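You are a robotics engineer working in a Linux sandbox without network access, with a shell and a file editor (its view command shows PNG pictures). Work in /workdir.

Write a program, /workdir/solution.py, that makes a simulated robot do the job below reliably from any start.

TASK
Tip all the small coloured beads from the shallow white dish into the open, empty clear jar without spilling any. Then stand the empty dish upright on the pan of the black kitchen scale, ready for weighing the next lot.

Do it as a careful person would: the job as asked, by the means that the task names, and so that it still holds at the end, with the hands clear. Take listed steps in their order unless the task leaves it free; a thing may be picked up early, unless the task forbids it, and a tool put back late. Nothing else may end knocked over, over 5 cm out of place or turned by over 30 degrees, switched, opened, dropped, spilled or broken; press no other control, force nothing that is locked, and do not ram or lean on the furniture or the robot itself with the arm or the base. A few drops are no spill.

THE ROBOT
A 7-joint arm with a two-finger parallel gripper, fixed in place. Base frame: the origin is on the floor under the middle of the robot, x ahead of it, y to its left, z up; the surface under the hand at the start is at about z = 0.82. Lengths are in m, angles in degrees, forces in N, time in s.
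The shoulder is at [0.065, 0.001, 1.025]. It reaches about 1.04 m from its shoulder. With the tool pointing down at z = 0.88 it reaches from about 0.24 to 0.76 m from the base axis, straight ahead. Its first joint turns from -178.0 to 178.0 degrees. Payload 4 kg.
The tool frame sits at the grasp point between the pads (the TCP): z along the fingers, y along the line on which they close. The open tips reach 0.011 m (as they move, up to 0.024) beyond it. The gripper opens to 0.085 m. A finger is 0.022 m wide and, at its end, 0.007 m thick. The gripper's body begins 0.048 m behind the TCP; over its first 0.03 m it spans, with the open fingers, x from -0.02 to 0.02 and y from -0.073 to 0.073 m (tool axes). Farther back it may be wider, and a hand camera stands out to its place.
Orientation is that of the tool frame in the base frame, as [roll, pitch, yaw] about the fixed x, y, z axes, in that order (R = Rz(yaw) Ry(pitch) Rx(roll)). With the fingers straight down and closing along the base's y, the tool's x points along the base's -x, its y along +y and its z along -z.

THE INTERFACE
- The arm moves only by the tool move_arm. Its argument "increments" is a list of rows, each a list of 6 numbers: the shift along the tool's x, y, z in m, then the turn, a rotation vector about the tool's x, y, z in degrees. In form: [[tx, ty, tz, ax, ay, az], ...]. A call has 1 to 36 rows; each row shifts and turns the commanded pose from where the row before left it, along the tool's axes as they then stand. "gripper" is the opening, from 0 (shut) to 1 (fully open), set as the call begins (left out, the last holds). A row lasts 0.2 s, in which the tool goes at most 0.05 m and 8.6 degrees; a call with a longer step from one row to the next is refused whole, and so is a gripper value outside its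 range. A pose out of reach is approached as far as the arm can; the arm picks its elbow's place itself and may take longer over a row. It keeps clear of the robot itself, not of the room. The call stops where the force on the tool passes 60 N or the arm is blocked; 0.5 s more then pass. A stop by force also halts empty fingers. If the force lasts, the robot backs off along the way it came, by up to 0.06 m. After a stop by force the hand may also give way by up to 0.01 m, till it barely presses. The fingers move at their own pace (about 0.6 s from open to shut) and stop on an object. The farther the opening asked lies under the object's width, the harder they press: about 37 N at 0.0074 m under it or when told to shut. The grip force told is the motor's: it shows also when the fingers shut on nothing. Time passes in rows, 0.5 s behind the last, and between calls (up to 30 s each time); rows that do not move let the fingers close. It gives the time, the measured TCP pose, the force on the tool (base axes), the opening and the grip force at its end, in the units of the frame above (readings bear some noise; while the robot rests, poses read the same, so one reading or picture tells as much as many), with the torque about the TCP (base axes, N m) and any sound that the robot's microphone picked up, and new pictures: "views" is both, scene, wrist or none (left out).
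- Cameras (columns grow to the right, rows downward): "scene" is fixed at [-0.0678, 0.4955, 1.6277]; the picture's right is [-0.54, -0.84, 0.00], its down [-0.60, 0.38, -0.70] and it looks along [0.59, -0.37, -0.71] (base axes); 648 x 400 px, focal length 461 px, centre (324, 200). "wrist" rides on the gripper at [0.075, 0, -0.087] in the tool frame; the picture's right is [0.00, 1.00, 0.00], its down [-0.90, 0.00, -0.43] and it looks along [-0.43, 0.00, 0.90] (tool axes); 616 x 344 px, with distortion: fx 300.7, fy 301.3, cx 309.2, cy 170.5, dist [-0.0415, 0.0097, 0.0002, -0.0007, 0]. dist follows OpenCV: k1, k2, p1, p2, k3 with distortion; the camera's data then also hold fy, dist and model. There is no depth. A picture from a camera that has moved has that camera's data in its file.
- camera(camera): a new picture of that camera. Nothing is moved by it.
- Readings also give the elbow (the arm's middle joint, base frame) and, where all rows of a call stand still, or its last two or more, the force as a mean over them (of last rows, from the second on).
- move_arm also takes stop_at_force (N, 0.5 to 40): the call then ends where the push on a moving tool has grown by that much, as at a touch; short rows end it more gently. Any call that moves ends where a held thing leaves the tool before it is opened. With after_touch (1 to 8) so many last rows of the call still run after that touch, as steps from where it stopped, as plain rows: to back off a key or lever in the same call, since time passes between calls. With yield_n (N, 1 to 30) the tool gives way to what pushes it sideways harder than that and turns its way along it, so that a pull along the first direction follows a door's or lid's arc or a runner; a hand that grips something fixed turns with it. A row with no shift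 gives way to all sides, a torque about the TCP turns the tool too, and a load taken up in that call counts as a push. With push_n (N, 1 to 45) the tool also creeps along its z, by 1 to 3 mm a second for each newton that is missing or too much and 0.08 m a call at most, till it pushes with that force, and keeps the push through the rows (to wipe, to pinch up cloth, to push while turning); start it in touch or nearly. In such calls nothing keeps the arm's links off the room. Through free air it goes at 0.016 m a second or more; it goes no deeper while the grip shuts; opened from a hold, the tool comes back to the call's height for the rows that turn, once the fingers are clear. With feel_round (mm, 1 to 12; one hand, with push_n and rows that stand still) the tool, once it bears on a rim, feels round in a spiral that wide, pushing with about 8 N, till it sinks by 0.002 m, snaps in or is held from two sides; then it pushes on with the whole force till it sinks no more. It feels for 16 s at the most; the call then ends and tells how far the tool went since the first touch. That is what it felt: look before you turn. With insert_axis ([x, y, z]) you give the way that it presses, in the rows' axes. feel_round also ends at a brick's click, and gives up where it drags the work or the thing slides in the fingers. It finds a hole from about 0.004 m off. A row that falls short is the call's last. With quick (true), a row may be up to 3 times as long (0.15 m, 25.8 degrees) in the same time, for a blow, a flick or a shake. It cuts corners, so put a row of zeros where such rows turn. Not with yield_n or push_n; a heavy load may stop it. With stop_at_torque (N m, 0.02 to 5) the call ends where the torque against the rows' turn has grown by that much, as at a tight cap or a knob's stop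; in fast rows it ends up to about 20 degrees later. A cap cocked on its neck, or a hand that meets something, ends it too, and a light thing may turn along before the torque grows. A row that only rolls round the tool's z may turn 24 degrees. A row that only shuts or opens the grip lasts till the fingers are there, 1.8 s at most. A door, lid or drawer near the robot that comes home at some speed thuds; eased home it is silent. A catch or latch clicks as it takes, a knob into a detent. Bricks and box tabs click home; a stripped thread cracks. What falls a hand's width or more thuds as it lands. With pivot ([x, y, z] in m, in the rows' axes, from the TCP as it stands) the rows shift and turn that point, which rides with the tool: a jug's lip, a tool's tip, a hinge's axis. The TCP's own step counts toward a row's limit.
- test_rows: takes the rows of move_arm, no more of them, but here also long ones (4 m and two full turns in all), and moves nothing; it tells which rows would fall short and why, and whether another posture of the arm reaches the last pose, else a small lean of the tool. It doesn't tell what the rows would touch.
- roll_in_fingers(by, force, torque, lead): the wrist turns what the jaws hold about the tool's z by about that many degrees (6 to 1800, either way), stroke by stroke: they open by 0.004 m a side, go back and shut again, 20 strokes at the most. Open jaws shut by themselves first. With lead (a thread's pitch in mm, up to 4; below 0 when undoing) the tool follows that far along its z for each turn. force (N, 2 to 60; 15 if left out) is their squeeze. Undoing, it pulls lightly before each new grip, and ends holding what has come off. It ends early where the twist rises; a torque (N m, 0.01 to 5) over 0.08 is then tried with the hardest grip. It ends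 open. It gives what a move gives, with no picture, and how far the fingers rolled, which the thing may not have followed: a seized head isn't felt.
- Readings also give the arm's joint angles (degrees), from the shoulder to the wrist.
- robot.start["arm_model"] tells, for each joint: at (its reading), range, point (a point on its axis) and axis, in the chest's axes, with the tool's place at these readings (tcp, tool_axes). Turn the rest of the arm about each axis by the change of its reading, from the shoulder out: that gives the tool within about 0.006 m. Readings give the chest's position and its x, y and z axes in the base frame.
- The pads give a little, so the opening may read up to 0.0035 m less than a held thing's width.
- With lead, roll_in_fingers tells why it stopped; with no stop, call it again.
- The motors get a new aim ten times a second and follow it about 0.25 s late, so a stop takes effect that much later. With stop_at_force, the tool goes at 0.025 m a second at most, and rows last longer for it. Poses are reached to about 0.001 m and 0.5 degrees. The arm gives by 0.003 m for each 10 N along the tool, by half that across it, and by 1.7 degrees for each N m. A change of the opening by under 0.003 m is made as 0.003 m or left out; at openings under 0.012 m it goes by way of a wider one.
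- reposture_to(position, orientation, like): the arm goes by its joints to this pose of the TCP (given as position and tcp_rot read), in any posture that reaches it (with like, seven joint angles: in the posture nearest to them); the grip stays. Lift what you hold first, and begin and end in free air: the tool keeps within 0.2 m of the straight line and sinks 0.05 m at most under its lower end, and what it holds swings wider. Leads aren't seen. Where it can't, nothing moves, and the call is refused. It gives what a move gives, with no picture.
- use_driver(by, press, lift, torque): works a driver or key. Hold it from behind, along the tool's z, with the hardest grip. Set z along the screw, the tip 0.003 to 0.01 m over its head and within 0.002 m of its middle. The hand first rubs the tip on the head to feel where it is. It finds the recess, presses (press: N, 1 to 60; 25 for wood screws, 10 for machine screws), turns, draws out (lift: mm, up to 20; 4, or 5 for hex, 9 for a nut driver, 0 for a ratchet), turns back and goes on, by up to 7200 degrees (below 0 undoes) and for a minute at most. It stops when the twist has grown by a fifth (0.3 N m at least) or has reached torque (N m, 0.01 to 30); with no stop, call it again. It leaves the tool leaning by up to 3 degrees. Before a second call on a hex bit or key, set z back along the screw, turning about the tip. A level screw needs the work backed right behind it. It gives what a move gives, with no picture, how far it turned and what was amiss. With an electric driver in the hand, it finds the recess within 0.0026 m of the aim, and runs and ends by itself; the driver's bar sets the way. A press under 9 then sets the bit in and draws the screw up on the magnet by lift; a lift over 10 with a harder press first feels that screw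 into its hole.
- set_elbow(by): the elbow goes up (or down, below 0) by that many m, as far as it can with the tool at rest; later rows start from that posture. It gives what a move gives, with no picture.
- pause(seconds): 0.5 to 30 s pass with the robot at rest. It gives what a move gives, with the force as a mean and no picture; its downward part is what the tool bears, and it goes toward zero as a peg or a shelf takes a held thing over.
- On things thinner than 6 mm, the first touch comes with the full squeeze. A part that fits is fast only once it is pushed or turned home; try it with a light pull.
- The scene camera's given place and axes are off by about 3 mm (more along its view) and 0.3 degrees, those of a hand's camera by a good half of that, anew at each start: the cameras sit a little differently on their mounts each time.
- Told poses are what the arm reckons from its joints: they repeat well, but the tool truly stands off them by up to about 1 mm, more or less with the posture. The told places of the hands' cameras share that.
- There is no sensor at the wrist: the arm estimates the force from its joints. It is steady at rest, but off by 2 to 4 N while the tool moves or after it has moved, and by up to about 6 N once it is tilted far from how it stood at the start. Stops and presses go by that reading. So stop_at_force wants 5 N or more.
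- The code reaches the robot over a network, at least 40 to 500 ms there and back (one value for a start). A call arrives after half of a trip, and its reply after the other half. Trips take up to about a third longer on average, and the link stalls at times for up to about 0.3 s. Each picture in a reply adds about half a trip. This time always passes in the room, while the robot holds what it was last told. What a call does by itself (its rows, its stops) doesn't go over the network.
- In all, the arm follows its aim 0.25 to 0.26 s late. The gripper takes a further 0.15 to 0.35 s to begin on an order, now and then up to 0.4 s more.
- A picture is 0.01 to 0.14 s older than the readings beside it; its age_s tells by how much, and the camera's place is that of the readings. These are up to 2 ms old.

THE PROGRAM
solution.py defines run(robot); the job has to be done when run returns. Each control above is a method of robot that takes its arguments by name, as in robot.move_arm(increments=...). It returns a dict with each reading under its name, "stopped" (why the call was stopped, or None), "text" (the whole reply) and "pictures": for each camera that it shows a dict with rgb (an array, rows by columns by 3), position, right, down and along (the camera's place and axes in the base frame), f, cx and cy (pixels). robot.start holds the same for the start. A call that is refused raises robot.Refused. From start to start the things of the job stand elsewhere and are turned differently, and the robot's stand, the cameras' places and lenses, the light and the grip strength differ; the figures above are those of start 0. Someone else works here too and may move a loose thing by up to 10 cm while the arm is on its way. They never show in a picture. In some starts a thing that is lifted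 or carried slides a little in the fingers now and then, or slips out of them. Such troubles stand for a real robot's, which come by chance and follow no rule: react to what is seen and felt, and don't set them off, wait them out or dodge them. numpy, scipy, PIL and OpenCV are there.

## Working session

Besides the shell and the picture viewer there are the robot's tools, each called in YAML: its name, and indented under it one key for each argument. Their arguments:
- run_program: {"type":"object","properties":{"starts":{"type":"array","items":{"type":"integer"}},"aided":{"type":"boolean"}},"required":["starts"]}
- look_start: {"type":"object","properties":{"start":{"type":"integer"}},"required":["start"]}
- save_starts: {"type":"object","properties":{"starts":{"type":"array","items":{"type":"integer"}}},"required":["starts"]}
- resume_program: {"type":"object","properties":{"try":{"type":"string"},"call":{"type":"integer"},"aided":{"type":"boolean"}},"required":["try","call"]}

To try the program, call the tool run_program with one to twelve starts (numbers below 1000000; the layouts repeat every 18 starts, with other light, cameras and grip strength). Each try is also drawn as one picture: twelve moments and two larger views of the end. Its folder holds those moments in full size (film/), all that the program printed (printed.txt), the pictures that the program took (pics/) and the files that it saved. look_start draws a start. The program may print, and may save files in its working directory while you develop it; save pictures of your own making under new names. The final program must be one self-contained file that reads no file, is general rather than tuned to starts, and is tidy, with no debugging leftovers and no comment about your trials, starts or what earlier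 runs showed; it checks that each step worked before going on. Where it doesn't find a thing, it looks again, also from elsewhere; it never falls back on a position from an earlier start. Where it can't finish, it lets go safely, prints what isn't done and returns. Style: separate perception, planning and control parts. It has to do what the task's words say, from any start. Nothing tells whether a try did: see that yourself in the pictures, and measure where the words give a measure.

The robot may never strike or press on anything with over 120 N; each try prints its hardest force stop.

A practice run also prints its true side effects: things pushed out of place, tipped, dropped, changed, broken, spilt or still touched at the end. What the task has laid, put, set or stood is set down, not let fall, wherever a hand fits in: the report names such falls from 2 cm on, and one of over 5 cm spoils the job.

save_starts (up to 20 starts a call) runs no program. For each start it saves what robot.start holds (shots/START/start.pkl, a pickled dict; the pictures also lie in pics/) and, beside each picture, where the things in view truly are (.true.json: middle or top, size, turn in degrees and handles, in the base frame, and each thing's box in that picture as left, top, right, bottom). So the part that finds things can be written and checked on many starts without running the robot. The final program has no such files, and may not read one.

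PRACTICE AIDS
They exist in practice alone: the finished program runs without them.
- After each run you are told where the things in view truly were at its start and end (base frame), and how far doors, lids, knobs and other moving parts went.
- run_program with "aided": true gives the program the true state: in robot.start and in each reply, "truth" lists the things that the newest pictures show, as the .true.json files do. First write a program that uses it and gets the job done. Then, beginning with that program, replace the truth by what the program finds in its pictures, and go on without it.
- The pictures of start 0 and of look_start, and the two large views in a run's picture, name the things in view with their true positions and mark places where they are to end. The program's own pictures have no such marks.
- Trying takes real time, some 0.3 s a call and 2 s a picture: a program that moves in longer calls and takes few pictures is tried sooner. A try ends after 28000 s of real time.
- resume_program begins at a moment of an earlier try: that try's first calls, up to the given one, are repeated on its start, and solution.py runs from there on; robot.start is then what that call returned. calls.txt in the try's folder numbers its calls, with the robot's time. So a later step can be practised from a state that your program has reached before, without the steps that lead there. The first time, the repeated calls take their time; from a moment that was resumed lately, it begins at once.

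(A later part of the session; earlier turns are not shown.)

```bash
cd /workdir && cat src/c_see.py
```

```text
# ============================================================ perception

class View:
    """A picture, balanced so that the table is about white, with its camera."""

    def __init__(self, picture):
        rgb = cv2.GaussianBlur(picture['rgb'].astype(np.float32), (0, 0), 0.7)
        grey = rgb.mean(2)
        low, high = np.percentile(grey, [70, 95])
        self.rgb = rgb / np.median(rgb[(grey >= low) & (grey <= high)], axis=0)
        self.grey = self.rgb.mean(2)
        self.clear = np.ones(grey.shape, np.float32)
        self.origin = np.array(picture['position'], float)
        self.axes = Rotation.from_matrix([picture['right'], picture['down'], picture['along']]).as_matrix()
        self.focal = np.array([picture['f'], picture.get('fy', picture['f'])])
        self.middle = np.array([picture['cx'], picture['cy']]) - 0.5
        self.dist = np.array(picture.get('dist', np.zeros(5)), float)

    def project(self, points):
        """Pixels of base-frame points; points behind the camera land far outside."""
        local = (np.asarray(points) - self.origin) @ self.axes.T
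        flat = np.clip(local[..., :2] / np.maximum(local[..., 2:], 1e-4), -2.5, 2.5)
        x, y = flat[..., 0], flat[..., 1]
        k1, k2, p1, p2, k3 = self.dist
        r2 = x * x + y * y
        gain = 1 + r2 * (k1 + r2 * (k2 + r2 * k3))
        bent = np.stack([x * gain + 2 * p1 * x * y + p2 * (r2 + 2 * x * x),
                         y * gain + p1 * (r2 + 2 * y * y) + 2 * p2 * x * y], -1)
        return bent * self.focal + self.middle

    def steepness(self, point):
        """The angle under the horizon at which the camera sees a point."""
        return np.degrees(np.arcsin(unit(self.origin - point)[2]))

    @staticmethod
    def read(image, pixels):
        """The image's values at the pixels; zero outside."""
        return ndimage.map_coordinates(image, [pixels[..., 1], pixels[..., 0]], order=1)

    def shows(self, pixels):
        return self.read(self.clear, pixels) > 0.99

    def hull(self, points):
        """Mask of the convex shape that the points span."""
        mask = np.zeros(self.grey.shape, np.uint8)
        cv2.fillConvexPoly(mask, cv2.convexHull(np.round(self.project(points)).astype(np.int32)), 1)
        return mask > 0

    def hide(self, points):
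        self.clear[self.hull(points)] = 0

    def hide_ball(self, centre, radius):
        self.hide(centre + radius * spokes(12) @ self.axes)

    def hide_fingers(self, tool, opening):
        tip = 0.025 - 0.013 * (opening / MAX_OPENING) ** 2
        for side in (-1, 1):
            for half, corners in ((0.012, [(-0.001, 0), (0.009, 0), (-0.001, -0.045), (0.012, -0.045)]),
                                  (0.014, [(0.005, -0.014), (0.015, -0.020), (0.020, -0.050), (0.005, -0.050)]),
                                  (0.018, [(0.003, -0.040), (0.022, -0.038), (0.050, -0.085), (0.003, -0.085)])):
                self.hide(carried(tool, [[x, side * (opening / 2 + y), tip + z]
                                         for x in (-half, half) for y, z in corners]))

    def tint(self, weights):
        """A colour difference (weights of red, green, blue), freed of the brightness."""
        return self.rgb @ np.float32(weights) / (self.grey + 0.15)

    def blueness(self):
        """Positive for the ring's blue alone: zero for grey, teal and violet."""
        return 2.4 * np.maximum(np.minimum(self.tint((0, -1, 1)), self.tint((-1, 1, 0))), 0)


class Raster:
    """A square of points in a horizontal plane; rows go with x, columns with y."""

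    def __init__(self, centre, half, step, height):
        self.step = step
        ticks = np.arange(-round(half / step), round(half / step) + 1) * step
        x, y = np.meshgrid(centre[0] + ticks, centre[1] + ticks, indexing='ij')
        self.points = np.stack([x, y, np.full_like(x, TABLE_Z + height)], -1)
        self.reachable = (np.hypot(x, y) > 0.28) & (np.hypot(x, y) < 1.0)

    def sample(self, view, image):
        """The image as it lies on the plane, and where the view shows it."""
        pixels = view.project(self.points)
        return view.read(image, pixels), view.shows(pixels)

    def moved(self, array, by):
        """The array's values at that offset from each point."""
        i, j = np.round(np.asarray(by[:2]) / self.step)
        return cv2.warpAffine(np.asarray(array, np.float32), np.float32([[1, 0, -j], [0, 1, -i]]),
                              array.shape[::-1], flags=cv2.INTER_NEAREST)

    def best(self, score):
        """Place (x, y) and value of the highest score."""
        index = np.unravel_index(np.argmax(np.where(self.reachable, score, -np.inf)), score.shape)
        return self.points[index][:2], float(score[index])


def tangents_and_normals(pixels):
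    """Unit vectors along a closed curve in a picture, and outward from it."""
    along = unit(np.roll(pixels, -1, 0) - np.roll(pixels, 1, 0))
    normals = along[:, ::-1] * [1, -1]
    return along, normals * np.sign(np.sum(normals * (pixels - pixels.mean(0))))


def trace_circle(view, centre, radius, reach, response):
    """Looks across a circle's picture for the peak of a response.

    Gives the spokes for which it found one, the peaks' pixels, the picture's
    outward normals there and the peaks' heights.
    """
    out = spokes(90)
    pixels = view.project(centre + out * radius)
    along, normals = tangents_and_normals(pixels)
    offsets = np.arange(-reach - 2, reach + 2.01, 0.25)
    across = pixels[:, None] + offsets[:, None] * normals[:, None]
    values = response(across, normals, along)
    peak = np.argmax(values[:, 8:-8], 1) + 8
    rows = np.arange(len(out))
    seen = view.shows(across).all(1)
    return out[seen], across[rows, peak][seen], normals[seen], values[rows, peak][seen]


def edge_response(view):
    """Response to a step in brightness, either way."""
    image = np.log(view.grey + 0.1)

    def response(across, normals, along):
        profile = np.mean([view.read(image, across + k * along[:, None]) for k in (-2, -1, 0, 1, 2)], 0)
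        return np.abs(ndimage.gaussian_filter1d(profile, 2.5, axis=1, order=1, mode='nearest')) * 4
    return response


def band_response(view, width):
    """Response to the middle of a blue band about that many pixels wide."""
    image = np.minimum(view.blueness(), 0.5)

    def response(across, normals, along):
        def blue(offset):
            profile = view.read(image, across + offset * normals[:, None])
            return ndimage.gaussian_filter1d(profile, 1.3 * width, axis=1, mode='nearest')
        return blue(0) - np.maximum(blue(-1.5 * width), blue(1.5 * width))
    return response


def fit_circle(view, centre, radius, spread, response, floor, reaches):
    """Fits a level circle to the picture. The spread tells how far its x, y, z and radius may be off.

    Gives its middle and the part of the whole circle that the picture bears out.
    """
    start = values = np.r_[centre, radius]
    for reach in reaches:
        out, pixels, normals, strength = trace_circle(view, values[:3], values[3], reach, response)
        weight = np.sqrt(np.clip(strength / floor - 1, 0, 1))
        if np.count_nonzero(weight) < 12:
            return values[:3], 0.0

        def misses(trial):
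            return np.sum((view.project(trial[:3] + out * trial[3]) - pixels) * normals, 1)

        values = least_squares(lambda trial: np.r_[weight * misses(trial), (trial - start) / spread],
                               values, loss='soft_l1', f_scale=0.7, x_scale=spread).x
    return values[:3], np.count_nonzero((weight > 0) & (np.abs(misses(values)) < 1.5)) / 90


def find_jar(view, near, half):
    """The open jar (x, y, and how much higher it seems than it should), by the blue ring round its neck, or None."""
    raster = Raster(near, half + 0.04, 0.0015, RING_HEIGHT)
    blue, shown = raster.sample(view, view.blueness())
    score, cover = np.zeros((2, *blue.shape), np.float32)
    for out in spokes(32):
        inside, on, outside = (raster.moved(blue, out * (RING_RADIUS + d)) for d in (-0.009, 0, 0.009))
        beside = np.maximum(inside, outside)
        counts = raster.moved(shown, out * RING_RADIUS) * (beside < 0.25) / 32
        score += counts * np.clip((on - beside) / 0.15, 0, 1)
        cover += counts
    centre, value = raster.best(score / np.maximum(cover, 0.6))
    if value < 0.55:
        return None
    width = 0.004 * view.focal[0] / np.linalg.norm(at_height(centre, RING_HEIGHT) - view.origin) + 0.5
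    centre, support = fit_circle(view, at_height(centre, RING_HEIGHT), RING_RADIUS, (0.01, 0.01, 0.003, 0.00001),
                                 band_response(view, width), 0.05, (4, 3))
    return centre - at_height((0, 0), RING_HEIGHT) if support > 0.3 else None


def find_dish(view, near, half, height=DISH_HEIGHT):
    """The upright dish (x, y), by its round rim at that height, or None."""
    raster = Raster(near, half + 0.07, 0.002, height)
    grey, shown = raster.sample(view, np.log(view.grey + 0.1))
    shown = ndimage.binary_erosion(shown, iterations=3)
    crisp = grey - ndimage.gaussian_filter(grey, 2.0)   # shadows have soft edges
    slope = [ndimage.gaussian_filter(crisp, 0.8, order=order) * shown for order in ((1, 0), (0, 1))]
    score, cover = np.zeros((2, *grey.shape), np.float32)
    for out in spokes(48):
        radial = np.abs(out[0] * slope[0] + out[1] * slope[1])
        round_about = np.abs(out[0] * slope[1] - out[1] * slope[0])
        edge = np.clip((radial - 2 * round_about) / 0.008, -0.5, 1) + 0.5 * np.minimum(radial, 0.3)
        score += raster.moved(edge, out * (DISH_RADIUS - 0.0005)) / 48
        cover += raster.moved(shown, out * (DISH_RADIUS - 0.0005)) / 48
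    centre, value = raster.best(score / np.maximum(cover, 0.75))
    if value < 0.62:
        return None
    centre, support = fit_circle(view, at_height(centre, height), DISH_RADIUS, (0.01, 0.01, 0.00001, 0.0005),
                                 edge_response(view), 0.008, (4, 3, 2))
    return centre[:2] if support > 0.35 else None


def find_seat(view, tool, side, last):
    """How the held dish sits between the pads, by its outline, or None if it is not seen there.

    Many seats are tried. The best lies on crisp edges, near the planned seat and, if it can, at the last one.
    """
    def outline(seat):
        dish = tool @ np.linalg.inv(wall_grip(side, seat))
        return view.project(carried(dish, spokes(120) * (DISH_RADIUS + 0.0004) + 0.001 * UP))

    random, seat, image = np.random.default_rng(0), last, np.log(view.grey + 0.1)
    offsets = np.arange(-40, 40.1, 0.5)
    for width in (1.0, 0.3):
        pixels = outline(seat)
        along, normals = tangents_and_normals(pixels)
        across = pixels[:, None] + offsets[:, None] * normals[:, None]
        profile = np.mean([view.read(image, across + k * along[:, None]) for k in range(-3, 4)], 0)
        sharp, soft = (ndimage.gaussian_filter1d(profile, sigma, order=1, mode='nearest') for sigma in (1.6, 6))
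        edge = np.abs(ndimage.gaussian_filter1d(sharp - soft, 0.7, axis=0, mode='wrap'))
        shown = ndimage.minimum_filter1d(view.shows(across), 13)
        used = shown[:, np.abs(offsets) < 10].any(1)
        evidence = (np.minimum(np.log1p((edge / (2 * np.median(edge[shown]) + 1e-9)) ** 2), 5) * shown)[used]
        slopes = np.sum((outline(seat + 0.1 * np.diag(SLIDE_SPREAD)) - pixels) * normals, 2)[:, used] / 0.1
        mean, spread = np.zeros(5), width * np.eye(5)
        for count in (30000, 4000, 4000, 2000):
            steps = np.vstack([np.zeros(5), mean + random.standard_normal((count, 5)) @ spread])
            cells = np.clip(np.round((steps @ slopes - offsets[0]) / 0.5).astype(int), 0, len(offsets) - 1)
            fit, seats = evidence[np.arange(len(evidence)), cells], seat + steps * SLIDE_SPREAD
            merit = (fit.sum(1) - 5 * np.sum(((seats - SEAT) / SEAT_SPREAD) ** 2, 1)
                     - 8 * np.log1p(2 * np.sum(((seats - last) / SLIDE_SPREAD) ** 2, 1)))
            best = np.argsort(-merit)[:40]
            mean, spread = steps[best[0]], 0.7 * np.linalg.cholesky(np.cov(steps[best].T) + 1e-4 * np.eye(5)).T
        seat = seats[best[0]]
    return seat if fit[best[0]].mean() > 1.5 else None


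def regripped(grip, seat):
    """The grip for that seat, with the dish's frame turned as little as may be."""
    before, now = np.linalg.inv(grip), np.linalg.inv(wall_grip(side_of(grip), seat))
    swing = Rotation.align_vectors([now[:3, 2]], [before[:3, 2]])[0].as_matrix()
    return np.linalg.inv(pose(swing @ before[:3, :3], now[:3, 3]))


def bead_mask(view, dish):
    """The pixels inside the dish (given by its frame) whose colour is not the dish's."""
    inside = view.hull(carried(dish, spokes(48) * (DISH_RADIUS - 0.0015))) & (view.clear > 0)
    if not inside.any():
        return inside
    colour = np.log(cv2.GaussianBlur(view.rgb, (0, 0), 0.8) + 0.02)
    colour -= colour.mean(2, keepdims=True)
    return (np.linalg.norm(colour - np.median(colour[inside], 0), axis=2) > 0.13) & inside


def beads_in(view, dish):
    """Whether the picture shows any bead inside the dish."""
    size = np.pi * (BEAD_RADIUS * view.focal[0] / np.linalg.norm(dish[:3, 3] - view.origin)) ** 2
    patches, count = ndimage.label(ndimage.binary_opening(bead_mask(view, dish), iterations=2))
    return count > 0 and np.bincount(patches.ravel())[1:].max() > 0.25 * size


def find_heap(view, dish):
    """The heading of the long axis of the heap in the standing dish, toward its blunt end, or None."""
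    raster = Raster(dish[:3, 3], 0.042, 0.0007, dish[2, 3] - TABLE_Z - 0.031)
    points = raster.points[raster.sample(view, np.float32(bead_mask(view, dish)))[0] > 0.5][:, :2]
    if len(points) < 400:
        return None
    points -= points.mean(0)
    axis = np.linalg.eigh(np.cov(points.T))[1][:, 1]
    return heading_of(-axis if np.sum((points @ axis) ** 3) > 0 else axis)


def scale_template(heading, step):
    """Weights for darkness about the pan's middle: the scale's top is dark, its display and surroundings are not."""
    ticks = np.arange(-round(0.18 / step), round(0.18 / step) + 1) * step
    x, y = np.meshgrid(ticks, ticks, indexing='ij')
    c, s, _ = level(heading)
    along, across, corner = c * x + s * y + PAN_OFFSET, c * y - s * x, 0.02
    over = np.stack([np.abs(along) - SCALE_HALF[0] + corner, np.abs(across) - SCALE_HALF[1] + corner])
    outside = np.linalg.norm(np.maximum(over, 0), axis=0) + np.minimum(over.max(0), 0) - corner
    weights = np.where(outside < 0, 1.0, -1.0) * np.minimum(np.abs(outside) / step, 1) * (outside < 0.03)
    weights[(np.abs(along + 0.083) < 0.012) & (np.abs(across) < 0.028)] = -3
    return np.float32(weights / np.abs(weights).sum())


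def find_scale(view, near, half):
    """The middle (x, y) of the scale's pan, or None. Of places that fit a part view alike, the near one wins."""
    dark = np.where(view.tint((1, 0, -1)) > 0.18, -1, np.clip((0.42 - view.grey) / 0.08, -1, 1))
    centre, headings = near, np.arange(0, 360, 10)
    for step, reach in ((0.005, half), (0.002, 0.015)):
        raster = Raster(centre, reach + 0.18, step, SCALE_HEIGHT)
        evidence, shown = np.float32(raster.sample(view, dark))
        pull = 0.06 * np.exp(-np.sum((raster.points[..., :2] - near) ** 2, -1) / 0.02 ** 2)

        def fit(heading):
            weights = scale_template(heading, step)
            score, cover = (cv2.filter2D(image, -1, kernel, borderType=cv2.BORDER_CONSTANT)
                            for image, kernel in ((evidence * shown, weights), (shown, np.abs(weights))))
            return *raster.best(score / np.maximum(cover, 0.35) + pull + 0.1 * cover), heading

        centre, value, heading = max(map(fit, headings), key=lambda found: found[1])
        headings = heading + np.arange(-6, 6.1, 1.5)
    return centre if value > 0.8 else None


def find_shut_jar(view, near, half):
    """The shut jar (x, y), by its pink lid, or None."""
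    raster = Raster(near, half, 0.003, SHUT_JAR_HEIGHT - 0.004)
    pink, shown = raster.sample(view, np.minimum(view.tint((1, -1, 0)) - 0.45, view.tint((0, -1, 1)) - 0.1))
    evidence = np.float32(np.where(pink > 0, 1, -0.5) * shown)
    size = 2 * round(LID_RADIUS / raster.step) + 1
    disc = np.float32(cv2.getStructuringElement(cv2.MORPH_ELLIPSE, (size, size)))
    centre, value = raster.best(cv2.GaussianBlur(cv2.filter2D(evidence, -1, disc / disc.sum()), (0, 0), 1))
    return centre if value > 0.25 else None


def find_bottle(views, near, half):
    """The spray bottle (x, y), as the upright line through its teal label and neck, or None."""
    score = 0
    for view in views:
        teal = (view.tint((-1, 1, 0)) > 0.35) & (np.abs(view.tint((0, 1, -1))) < 0.22)
        teal = cv2.morphologyEx(np.float32(teal), cv2.MORPH_OPEN, np.ones((2, 2)))
        for height in (0.04, 0.06, 0.08, 0.10, 0.12, 0.20, 0.22, 0.24):
            raster = Raster(near, half, 0.004, height)
            there, shown = raster.sample(view, teal)
            score = score + np.minimum(ndimage.uniform_filter(there * shown, 12) / 0.15, 1)
    centre, value = raster.best(ndimage.gaussian_filter(score, 2))
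    return centre if value > 2 else None


def find_table_edges(views, things):
    """The table's back edge and right end, along which the walls run: (outward normal, offset)."""
    middle = np.mean(things, 0)
    raster = Raster(middle, 0.7, 0.004, 0.0)
    slopes = []
    for view in views:
        grey, shown = raster.sample(view, np.log(view.grey + 0.1))
        shown = ndimage.binary_erosion(shown & (ndimage.maximum_filter(grey, 7) > np.log(0.7)), iterations=3)
        slope = np.stack([ndimage.gaussian_filter(grey, 1.2, order=order) for order in ((1, 0), (0, 1))], -1)
        keep = shown & (np.linalg.norm(slope, axis=-1) > 0.008)
        slopes.append((raster.points[keep][:, :2], unit(slope[keep])))
    points, brighter = (np.concatenate(part) for part in zip(*slopes))

    def strongest(heading):
        normal = level(heading)[:2]
        beyond = max(np.dot(things, normal)) + 0.02
        offsets = points[brighter @ normal < -0.96] @ normal
        votes, edges = np.histogram(offsets, beyond + np.arange(0, 0.5, 0.004))
        votes = ndimage.uniform_filter1d(votes.astype(float), 3)
        first = int(np.argmax(votes >= 0.7 * votes.max()))
        offset = edges[first] + 0.004 if votes.max() > 25 else beyond + 0.12
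        return votes.max(), heading, (normal, offset)

    _, heading, back = max((strongest(h) for h in heading_of(middle) + np.arange(-60, 61)), key=lambda e: e[0])
    return [back, strongest(heading - 90)[2]]
```

```bash
cd /workdir && cat src/d_plan.py
```

```text
# ============================================================== planning
#
# A stance is the held dish's x, y, z, heading and tilt. A leg is a function
# from 0..1 to a tool pose. Both may stand for many candidates at once.

BEARINGS = np.arange(95.0, 136.0, 2.0)   # of the fingers, round the rim from the pouring lip
HOVER = 0.012           # of the dish over its place, just after the pinch
CARRY_HEIGHT = 0.185    # of the rim's middle over the table
CARRY_TILT = 45.0       # the hand is about upright, so that it can turn any way
READY_TILT = 62.0       # the beads have gathered at the wall but cannot leave
FULL_TILT = 146.0
LIP_SETBACK = 0.010     # of the lip from the jar's axis; the beads fall a little ahead of it
LIP_HEIGHTS = ((READY_TILT, 73.0, 85.0), (0.030, 0.012, 0.005))   # over the jar, by tilt
HEADROOM = 0.038        # of the hand over the table, for the flat things that lie there
CAMERA_IN_TOOL = pose(Rotation.from_euler('YZ', (-25.5, 90), degrees=True).as_matrix(), (0.075, 0, -0.087))


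@dataclass
class Room:
    """Where the things (x, y) and the walls were last seen."""
    dish: np.ndarray = None
    heap: float = None      # heading of the blunt end of the beads' heap
    jar: np.ndarray = None
    pan: np.ndarray = None
    shut_jar: np.ndarray = None
    bottle: np.ndarray = None
    walls: list = field(default_factory=list)

    def rim_height(self, spot):
        """Of the dish when it stands there, on the table or on the scale."""
        on_scale = self.pan is not None and np.linalg.norm(spot - self.pan) < 0.10
        return DISH_HEIGHT + SCALE_HEIGHT * on_scale

    def standing(self, spot, heading):
        return stance(at_height(spot, self.rim_height(spot)), heading)

    def crosswise(self, heading):
        """A cost for pouring that way. Only with its blunt end first does the heap stay narrower than the jar."""
        off = 0 * heading if self.heap is None else np.abs(wrapped(heading - self.heap))
        return np.interp(off, (0, 4, 12, 180), (0, 0.1, 1.2, 3))

    def clearance(self, points, radii=0.0, with_jar=True):
        """Least distance of each row of balls from the walls, the tall things and the robot's stand."""
        posts = [(self.shut_jar, JAR_RADIUS, SHUT_JAR_HEIGHT), (self.bottle, BOTTLE_RADIUS, BOTTLE_HEIGHT),
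                 (self.jar if with_jar else None, JAR_RADIUS, JAR_HEIGHT), ROBOT_COLUMN, ROBOT_MAST]
        gaps = [offset - points[..., :2] @ normal for normal, offset in self.walls]
        gaps += [gap_to_post(points, *post) for post in posts if post[0] is not None]
        return (np.min(gaps, 0) - radii).min(-1)


def gap_to_post(points, centre, radius, height):
    beside = np.linalg.norm(points[..., :2] - centre[:2], axis=-1) - radius
    return np.hypot(np.maximum(beside, 0), np.maximum(points[..., 2] - TABLE_Z - height, 0))


def bearing_of(grip):
    return side_of(grip) * heading_of(grip[:3, 3] + 0.01 * grip[:3, 2])


def with_lip(grip, bearing):
    """The same hold, with the dish's frame turned so that its lip lies that far ahead of the fingers."""
    return dish_frame((0, 0, 0), side_of(grip) * (bearing - bearing_of(grip))) @ grip


def backed_off(tool, distance):
    """The tool drawn straight up the wall that it pinches."""
    slant = np.radians(GRIP_SLANT)
    return tool @ pose(position=distance * np.array([np.sin(slant), 0, -np.cos(slant)]))


def stance(centre, heading, tilt=0.0):
    centre = np.asarray(centre)
    return np.stack(np.broadcast_arrays(centre[..., 0], centre[..., 1], centre[..., 2], heading, tilt), -1)


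def stance_of(tool, grip):
    dish = tool @ np.linalg.inv(grip)
    heading = heading_of(dish[..., :3, 1]) - 90
    tilt = np.degrees(np.arctan2(np.sum(dish[..., :3, 2] * level(heading), -1), dish[..., 2, 2]))
    return stance(dish[..., :3, 3], heading, tilt)


def holding(where, grip):
    return dish_frame(where[..., :3], where[..., 3], where[..., 4]) @ grip


def waiting_stance(spot, heading):
    """The dish carried toward a spot, as far as the upright hand reaches with ease."""
    return stance(at_height(spot * min(1, 0.55 / np.linalg.norm(spot)), CARRY_HEIGHT), heading, CARRY_TILT)


def pouring_stance(jar, heading, tilt, grip, lift=0.0):
    """The dish tipped with its lip close over the jar's mouth, or as high as the hand needs."""
    lip = at_height(jar, jar[2] + JAR_HEIGHT + lift + np.interp(tilt, *LIP_HEIGHTS)) - LIP_SETBACK * level(heading)
    where = stance(lip - DISH_RADIUS * dish_frame((0, 0, 0), heading, tilt)[..., :3, 0], heading, tilt)
    lowest = (carried(holding(where, grip), ArmModel.HAND[:, :3])[..., 2] - ArmModel.HAND[:, 3]).min(-1)
    where[..., 2] += np.maximum(TABLE_Z + HEADROOM + 0.003 - lowest, 0)
    return where


def straight(a, b):
    return lambda part: blend(a, b, part)


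def backward(leg):
    return lambda part: leg(1 - part)


def carrying(a, b, grip):
    return lambda part: holding(a + part * (b - a), grip)


def tipping(jar, heading, tilt_a, tilt_b, grip, lift=0.0):
    return lambda part: holding(pouring_stance(jar, heading, tilt_a + part * (tilt_b - tilt_a), grip, lift), grip)


def approach_legs(grasp):
    """From high over the dish down to the grasp."""
    near = backed_off(grasp, 0.05)
    return straight(shifted(near, 0.10 * UP), near), straight(near, grasp)


def legs_to_jar(start, jar, heading, grip):
    """Tilt the dish where it is, and turn it on the way to the jar."""
    tilted = stance(start[..., :3], start[..., 3], CARRY_TILT)
    return carrying(start, tilted, grip), carrying(tilted, waiting_stance(jar, heading), grip)


def final_approach(jar, heading, grip, lift=0.0):
    return carrying(waiting_stance(jar, heading), pouring_stance(jar, heading, READY_TILT, grip, lift), grip)


class Trial:
    """Plays legs through on the arm's model for many candidates, and rates them."""

    def __init__(self, model, room, joints, count):
        self.model, self.room = model, room
        self.joints = np.tile(joints, (count, 1))
        self.margin = np.full(count, np.inf)      # to the joints' ends
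        self.clearance = np.full(count, np.inf)   # to walls and things
        self.headroom = np.full(count, np.inf)    # over the table
        self.miss = np.zeros(count)
        self.travel = np.zeros(count)
        self.poses = []

    def play(self, leg, steps, grip=None, at_jar=False):
        fingers, (low, high) = len(self.model.FINGERS), self.model.limits.T
        for step in range(1, steps + 1):
            target = np.broadcast_to(leg(step / steps), (len(self.joints), 4, 4))
            joints = self.model.track(self.joints, target)
            self.travel += np.abs(joints - self.joints).max(1)
            self.joints = joints
            self.margin = np.minimum(self.margin, np.minimum(joints - low, high - joints).min(1))
            distance, angle = gap_between(self.model.forward(joints)[0], target)
            self.miss = np.maximum(self.miss, distance + 0.003 * angle)
            centres, radii = self.model.balls(joints)
            upper_arm = gap_to_post(self.model.upper_arm(joints), *ROBOT_MAST).min(1) - LINK_RADIUS
            self.clearance = np.min([self.clearance, self.room.clearance(centres, radii), upper_arm], 0)
            self.headroom = np.minimum(self.headroom, (centres[..., 2] - radii - TABLE_Z)[:, fingers:].min(1))
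            if grip is not None:
                dish = carried(target @ np.linalg.inv(grip), dish_outline())
                self.clearance = np.minimum(self.clearance, self.room.clearance(dish, -0.015, not at_jar))
            self.poses.append(target)
        return self

    def let_go(self, grasp):
        down, close_in = approach_legs(grasp)
        return self.play(backward(close_in), 2).play(backward(down), 2)

    def options(self, choices, cost=0.0):
        """The workable candidates, best first."""
        merit = (np.minimum(self.margin / 20, 1) + 2 * np.minimum(self.clearance / 0.05, 1)
                 - self.travel / 800 - cost)
        works = (self.margin > 3) & (self.clearance > 0.006) & (self.headroom > HEADROOM - 0.012) & (self.miss < 0.006)
        return [Option(choices[k], merit[k], self.joints[k], [poses[k] for poses in self.poses])
                for k in np.argsort(-merit) if works[k]]


@dataclass
class Option:
    """A workable choice, with the joint angles at its end and the tool's poses on the way."""
    choice: object
    merit: float
    joints: np.ndarray
    route: list


def combinations(*choices):
    return [grid.ravel() for grid in np.meshgrid(*choices, indexing='ij')]


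def looking_at(target, distance, swing, steep):
    """The tool pose that aims the hand's camera at the target, that steeply and swung about it."""
    camera = dish_frame(target, heading_of(target) + swing, steep) @ pose(
        [[0, 0, 1], [-1, 0, 0], [0, -1, 0]], (-distance, 0, 0))
    return camera @ np.linalg.inv(CAMERA_IN_TOOL)


def plan_look(model, room, tool, joints, target, distance):
    """Tool poses from which the hand's camera sees the target from above."""
    swing, steep = combinations(np.arange(-90.0, 91.0, 30.0), (90.0, 78.0, 66.0, 54.0))
    goal = looking_at(target, distance, swing, steep)
    trial = Trial(model, room, joints, len(goal)).play(straight(tool, goal), 14)
    return trial.options(goal, (90 - steep) / 60 + np.abs(swing) / 150)


def lip_cost(room, tool, grip, bearing):
    """The cost of pouring the level dish over the lip at that bearing. A lip far from the hand gives it room."""
    return room.crosswise(stance_of(tool, with_lip(grip, bearing))[..., 3]) + (BEARINGS[-1] - bearing) / 150


def trial_of_grasp(model, room, tool, joints, grip, heading):
    down, close_in = approach_legs(holding(room.standing(room.dish, heading), grip))
    return Trial(model, room, joints, len(heading)).play(straight(tool, down(0.0)), 16).play(down, 2).play(close_in, 2)


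def plan_pick(model, room, tool, joints, to_pour):
    """Choices (grip, heading, the lip's heading) for taking the dish, rated with the pour that may follow."""
    options, heading = [], np.arange(-180.0, 180.0, 7.5)
    standing, lifted = room.standing(room.dish, heading), stance(at_height(room.dish, CARRY_HEIGHT), heading)
    for grip in (wall_grip(1), wall_grip(-1)):
        trial = trial_of_grasp(model, room, tool, joints, grip, heading).play(carrying(standing, lifted, grip), 3, grip)
        if not to_pour:
            options += trial.options([(grip, h, None) for h in heading])
            continue
        least = lip_cost(room, holding(lifted, grip)[:, None], grip, BEARINGS).min(1)
        for option in trial.options(range(len(heading)), least)[:12]:
            for pour in plan_pour(model, room, option.route[-1], option.joints, grip)[:1]:
                options.append(replace(option, choice=(grip, heading[option.choice], pour.choice[1][3]),
                                       merit=option.merit + least[option.choice] + pour.merit))
    return sorted(options, key=lambda option: -option.merit)


def plan_turn(model, room, tool, joints, by):
    """Choices (grip, heading, turn) for turning the dish where it stands: by that angle, else by a part of it."""
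    options, (heading, turn) = [], combinations(np.arange(-180.0, 180.0, 7.5), by * np.array([1.0, 0.7, 0.4]))
    before, after = room.standing(room.dish, heading), room.standing(room.dish, heading + turn)
    for grip in (wall_grip(1), wall_grip(-1)):
        trial = trial_of_grasp(model, room, tool, joints, grip, heading).play(carrying(before, after, grip), 10)
        options += trial.let_go(holding(after, grip)).options(
            [(grip, *choice) for choice in zip(heading, turn)], np.abs(by - turn) / 10)
    return sorted(options, key=lambda option: -option.merit)


def plan_pour(model, room, tool, joints, grip):
    """Choices (grip, starting stance, heading) for the pour. A dish that is tilted already keeps its lip."""
    bearings = {BEARINGS[np.argmin(lip_cost(room, tool, grip, BEARINGS))], np.mean(BEARINGS)}
    if stance_of(tool, grip)[4] > CARRY_TILT / 2:
        bearings = {bearing_of(grip)}
    bearing, turn = combinations(list(bearings), np.arange(-240.0, 241.0, 10.0))
    cost, grip = lip_cost(room, tool, grip, bearing), with_lip(grip, bearing)
    start = stance_of(tool, grip)
    heading = start[:, 3] + turn
    trial = Trial(model, room, joints, len(heading))
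    tilt, turn = legs_to_jar(start, room.jar, heading, grip)
    trial.play(tilt, 5, grip).play(turn, 20, grip).play(final_approach(room.jar, heading, grip), 5, grip)
    trial.play(tipping(room.jar, heading, READY_TILT, FULL_TILT, grip), 16, grip, at_jar=True)
    return trial.options(list(zip(grip, start, heading)), cost)


def plan_set_down(model, room, joints, start, grip, spot):
    """Headings at which the held dish can be stood on a spot and the hand drawn away."""
    heading = start[3] + np.arange(-200.0, 201.0, 10.0)
    over, down = stance(at_height(spot, CARRY_HEIGHT), heading), room.standing(spot, heading)
    trial = Trial(model, room, joints, len(heading))
    trial.play(carrying(start, over, grip), 20, grip).play(carrying(over, down, grip), 3, grip)
    return trial.let_go(holding(down, grip)).options(heading)
```

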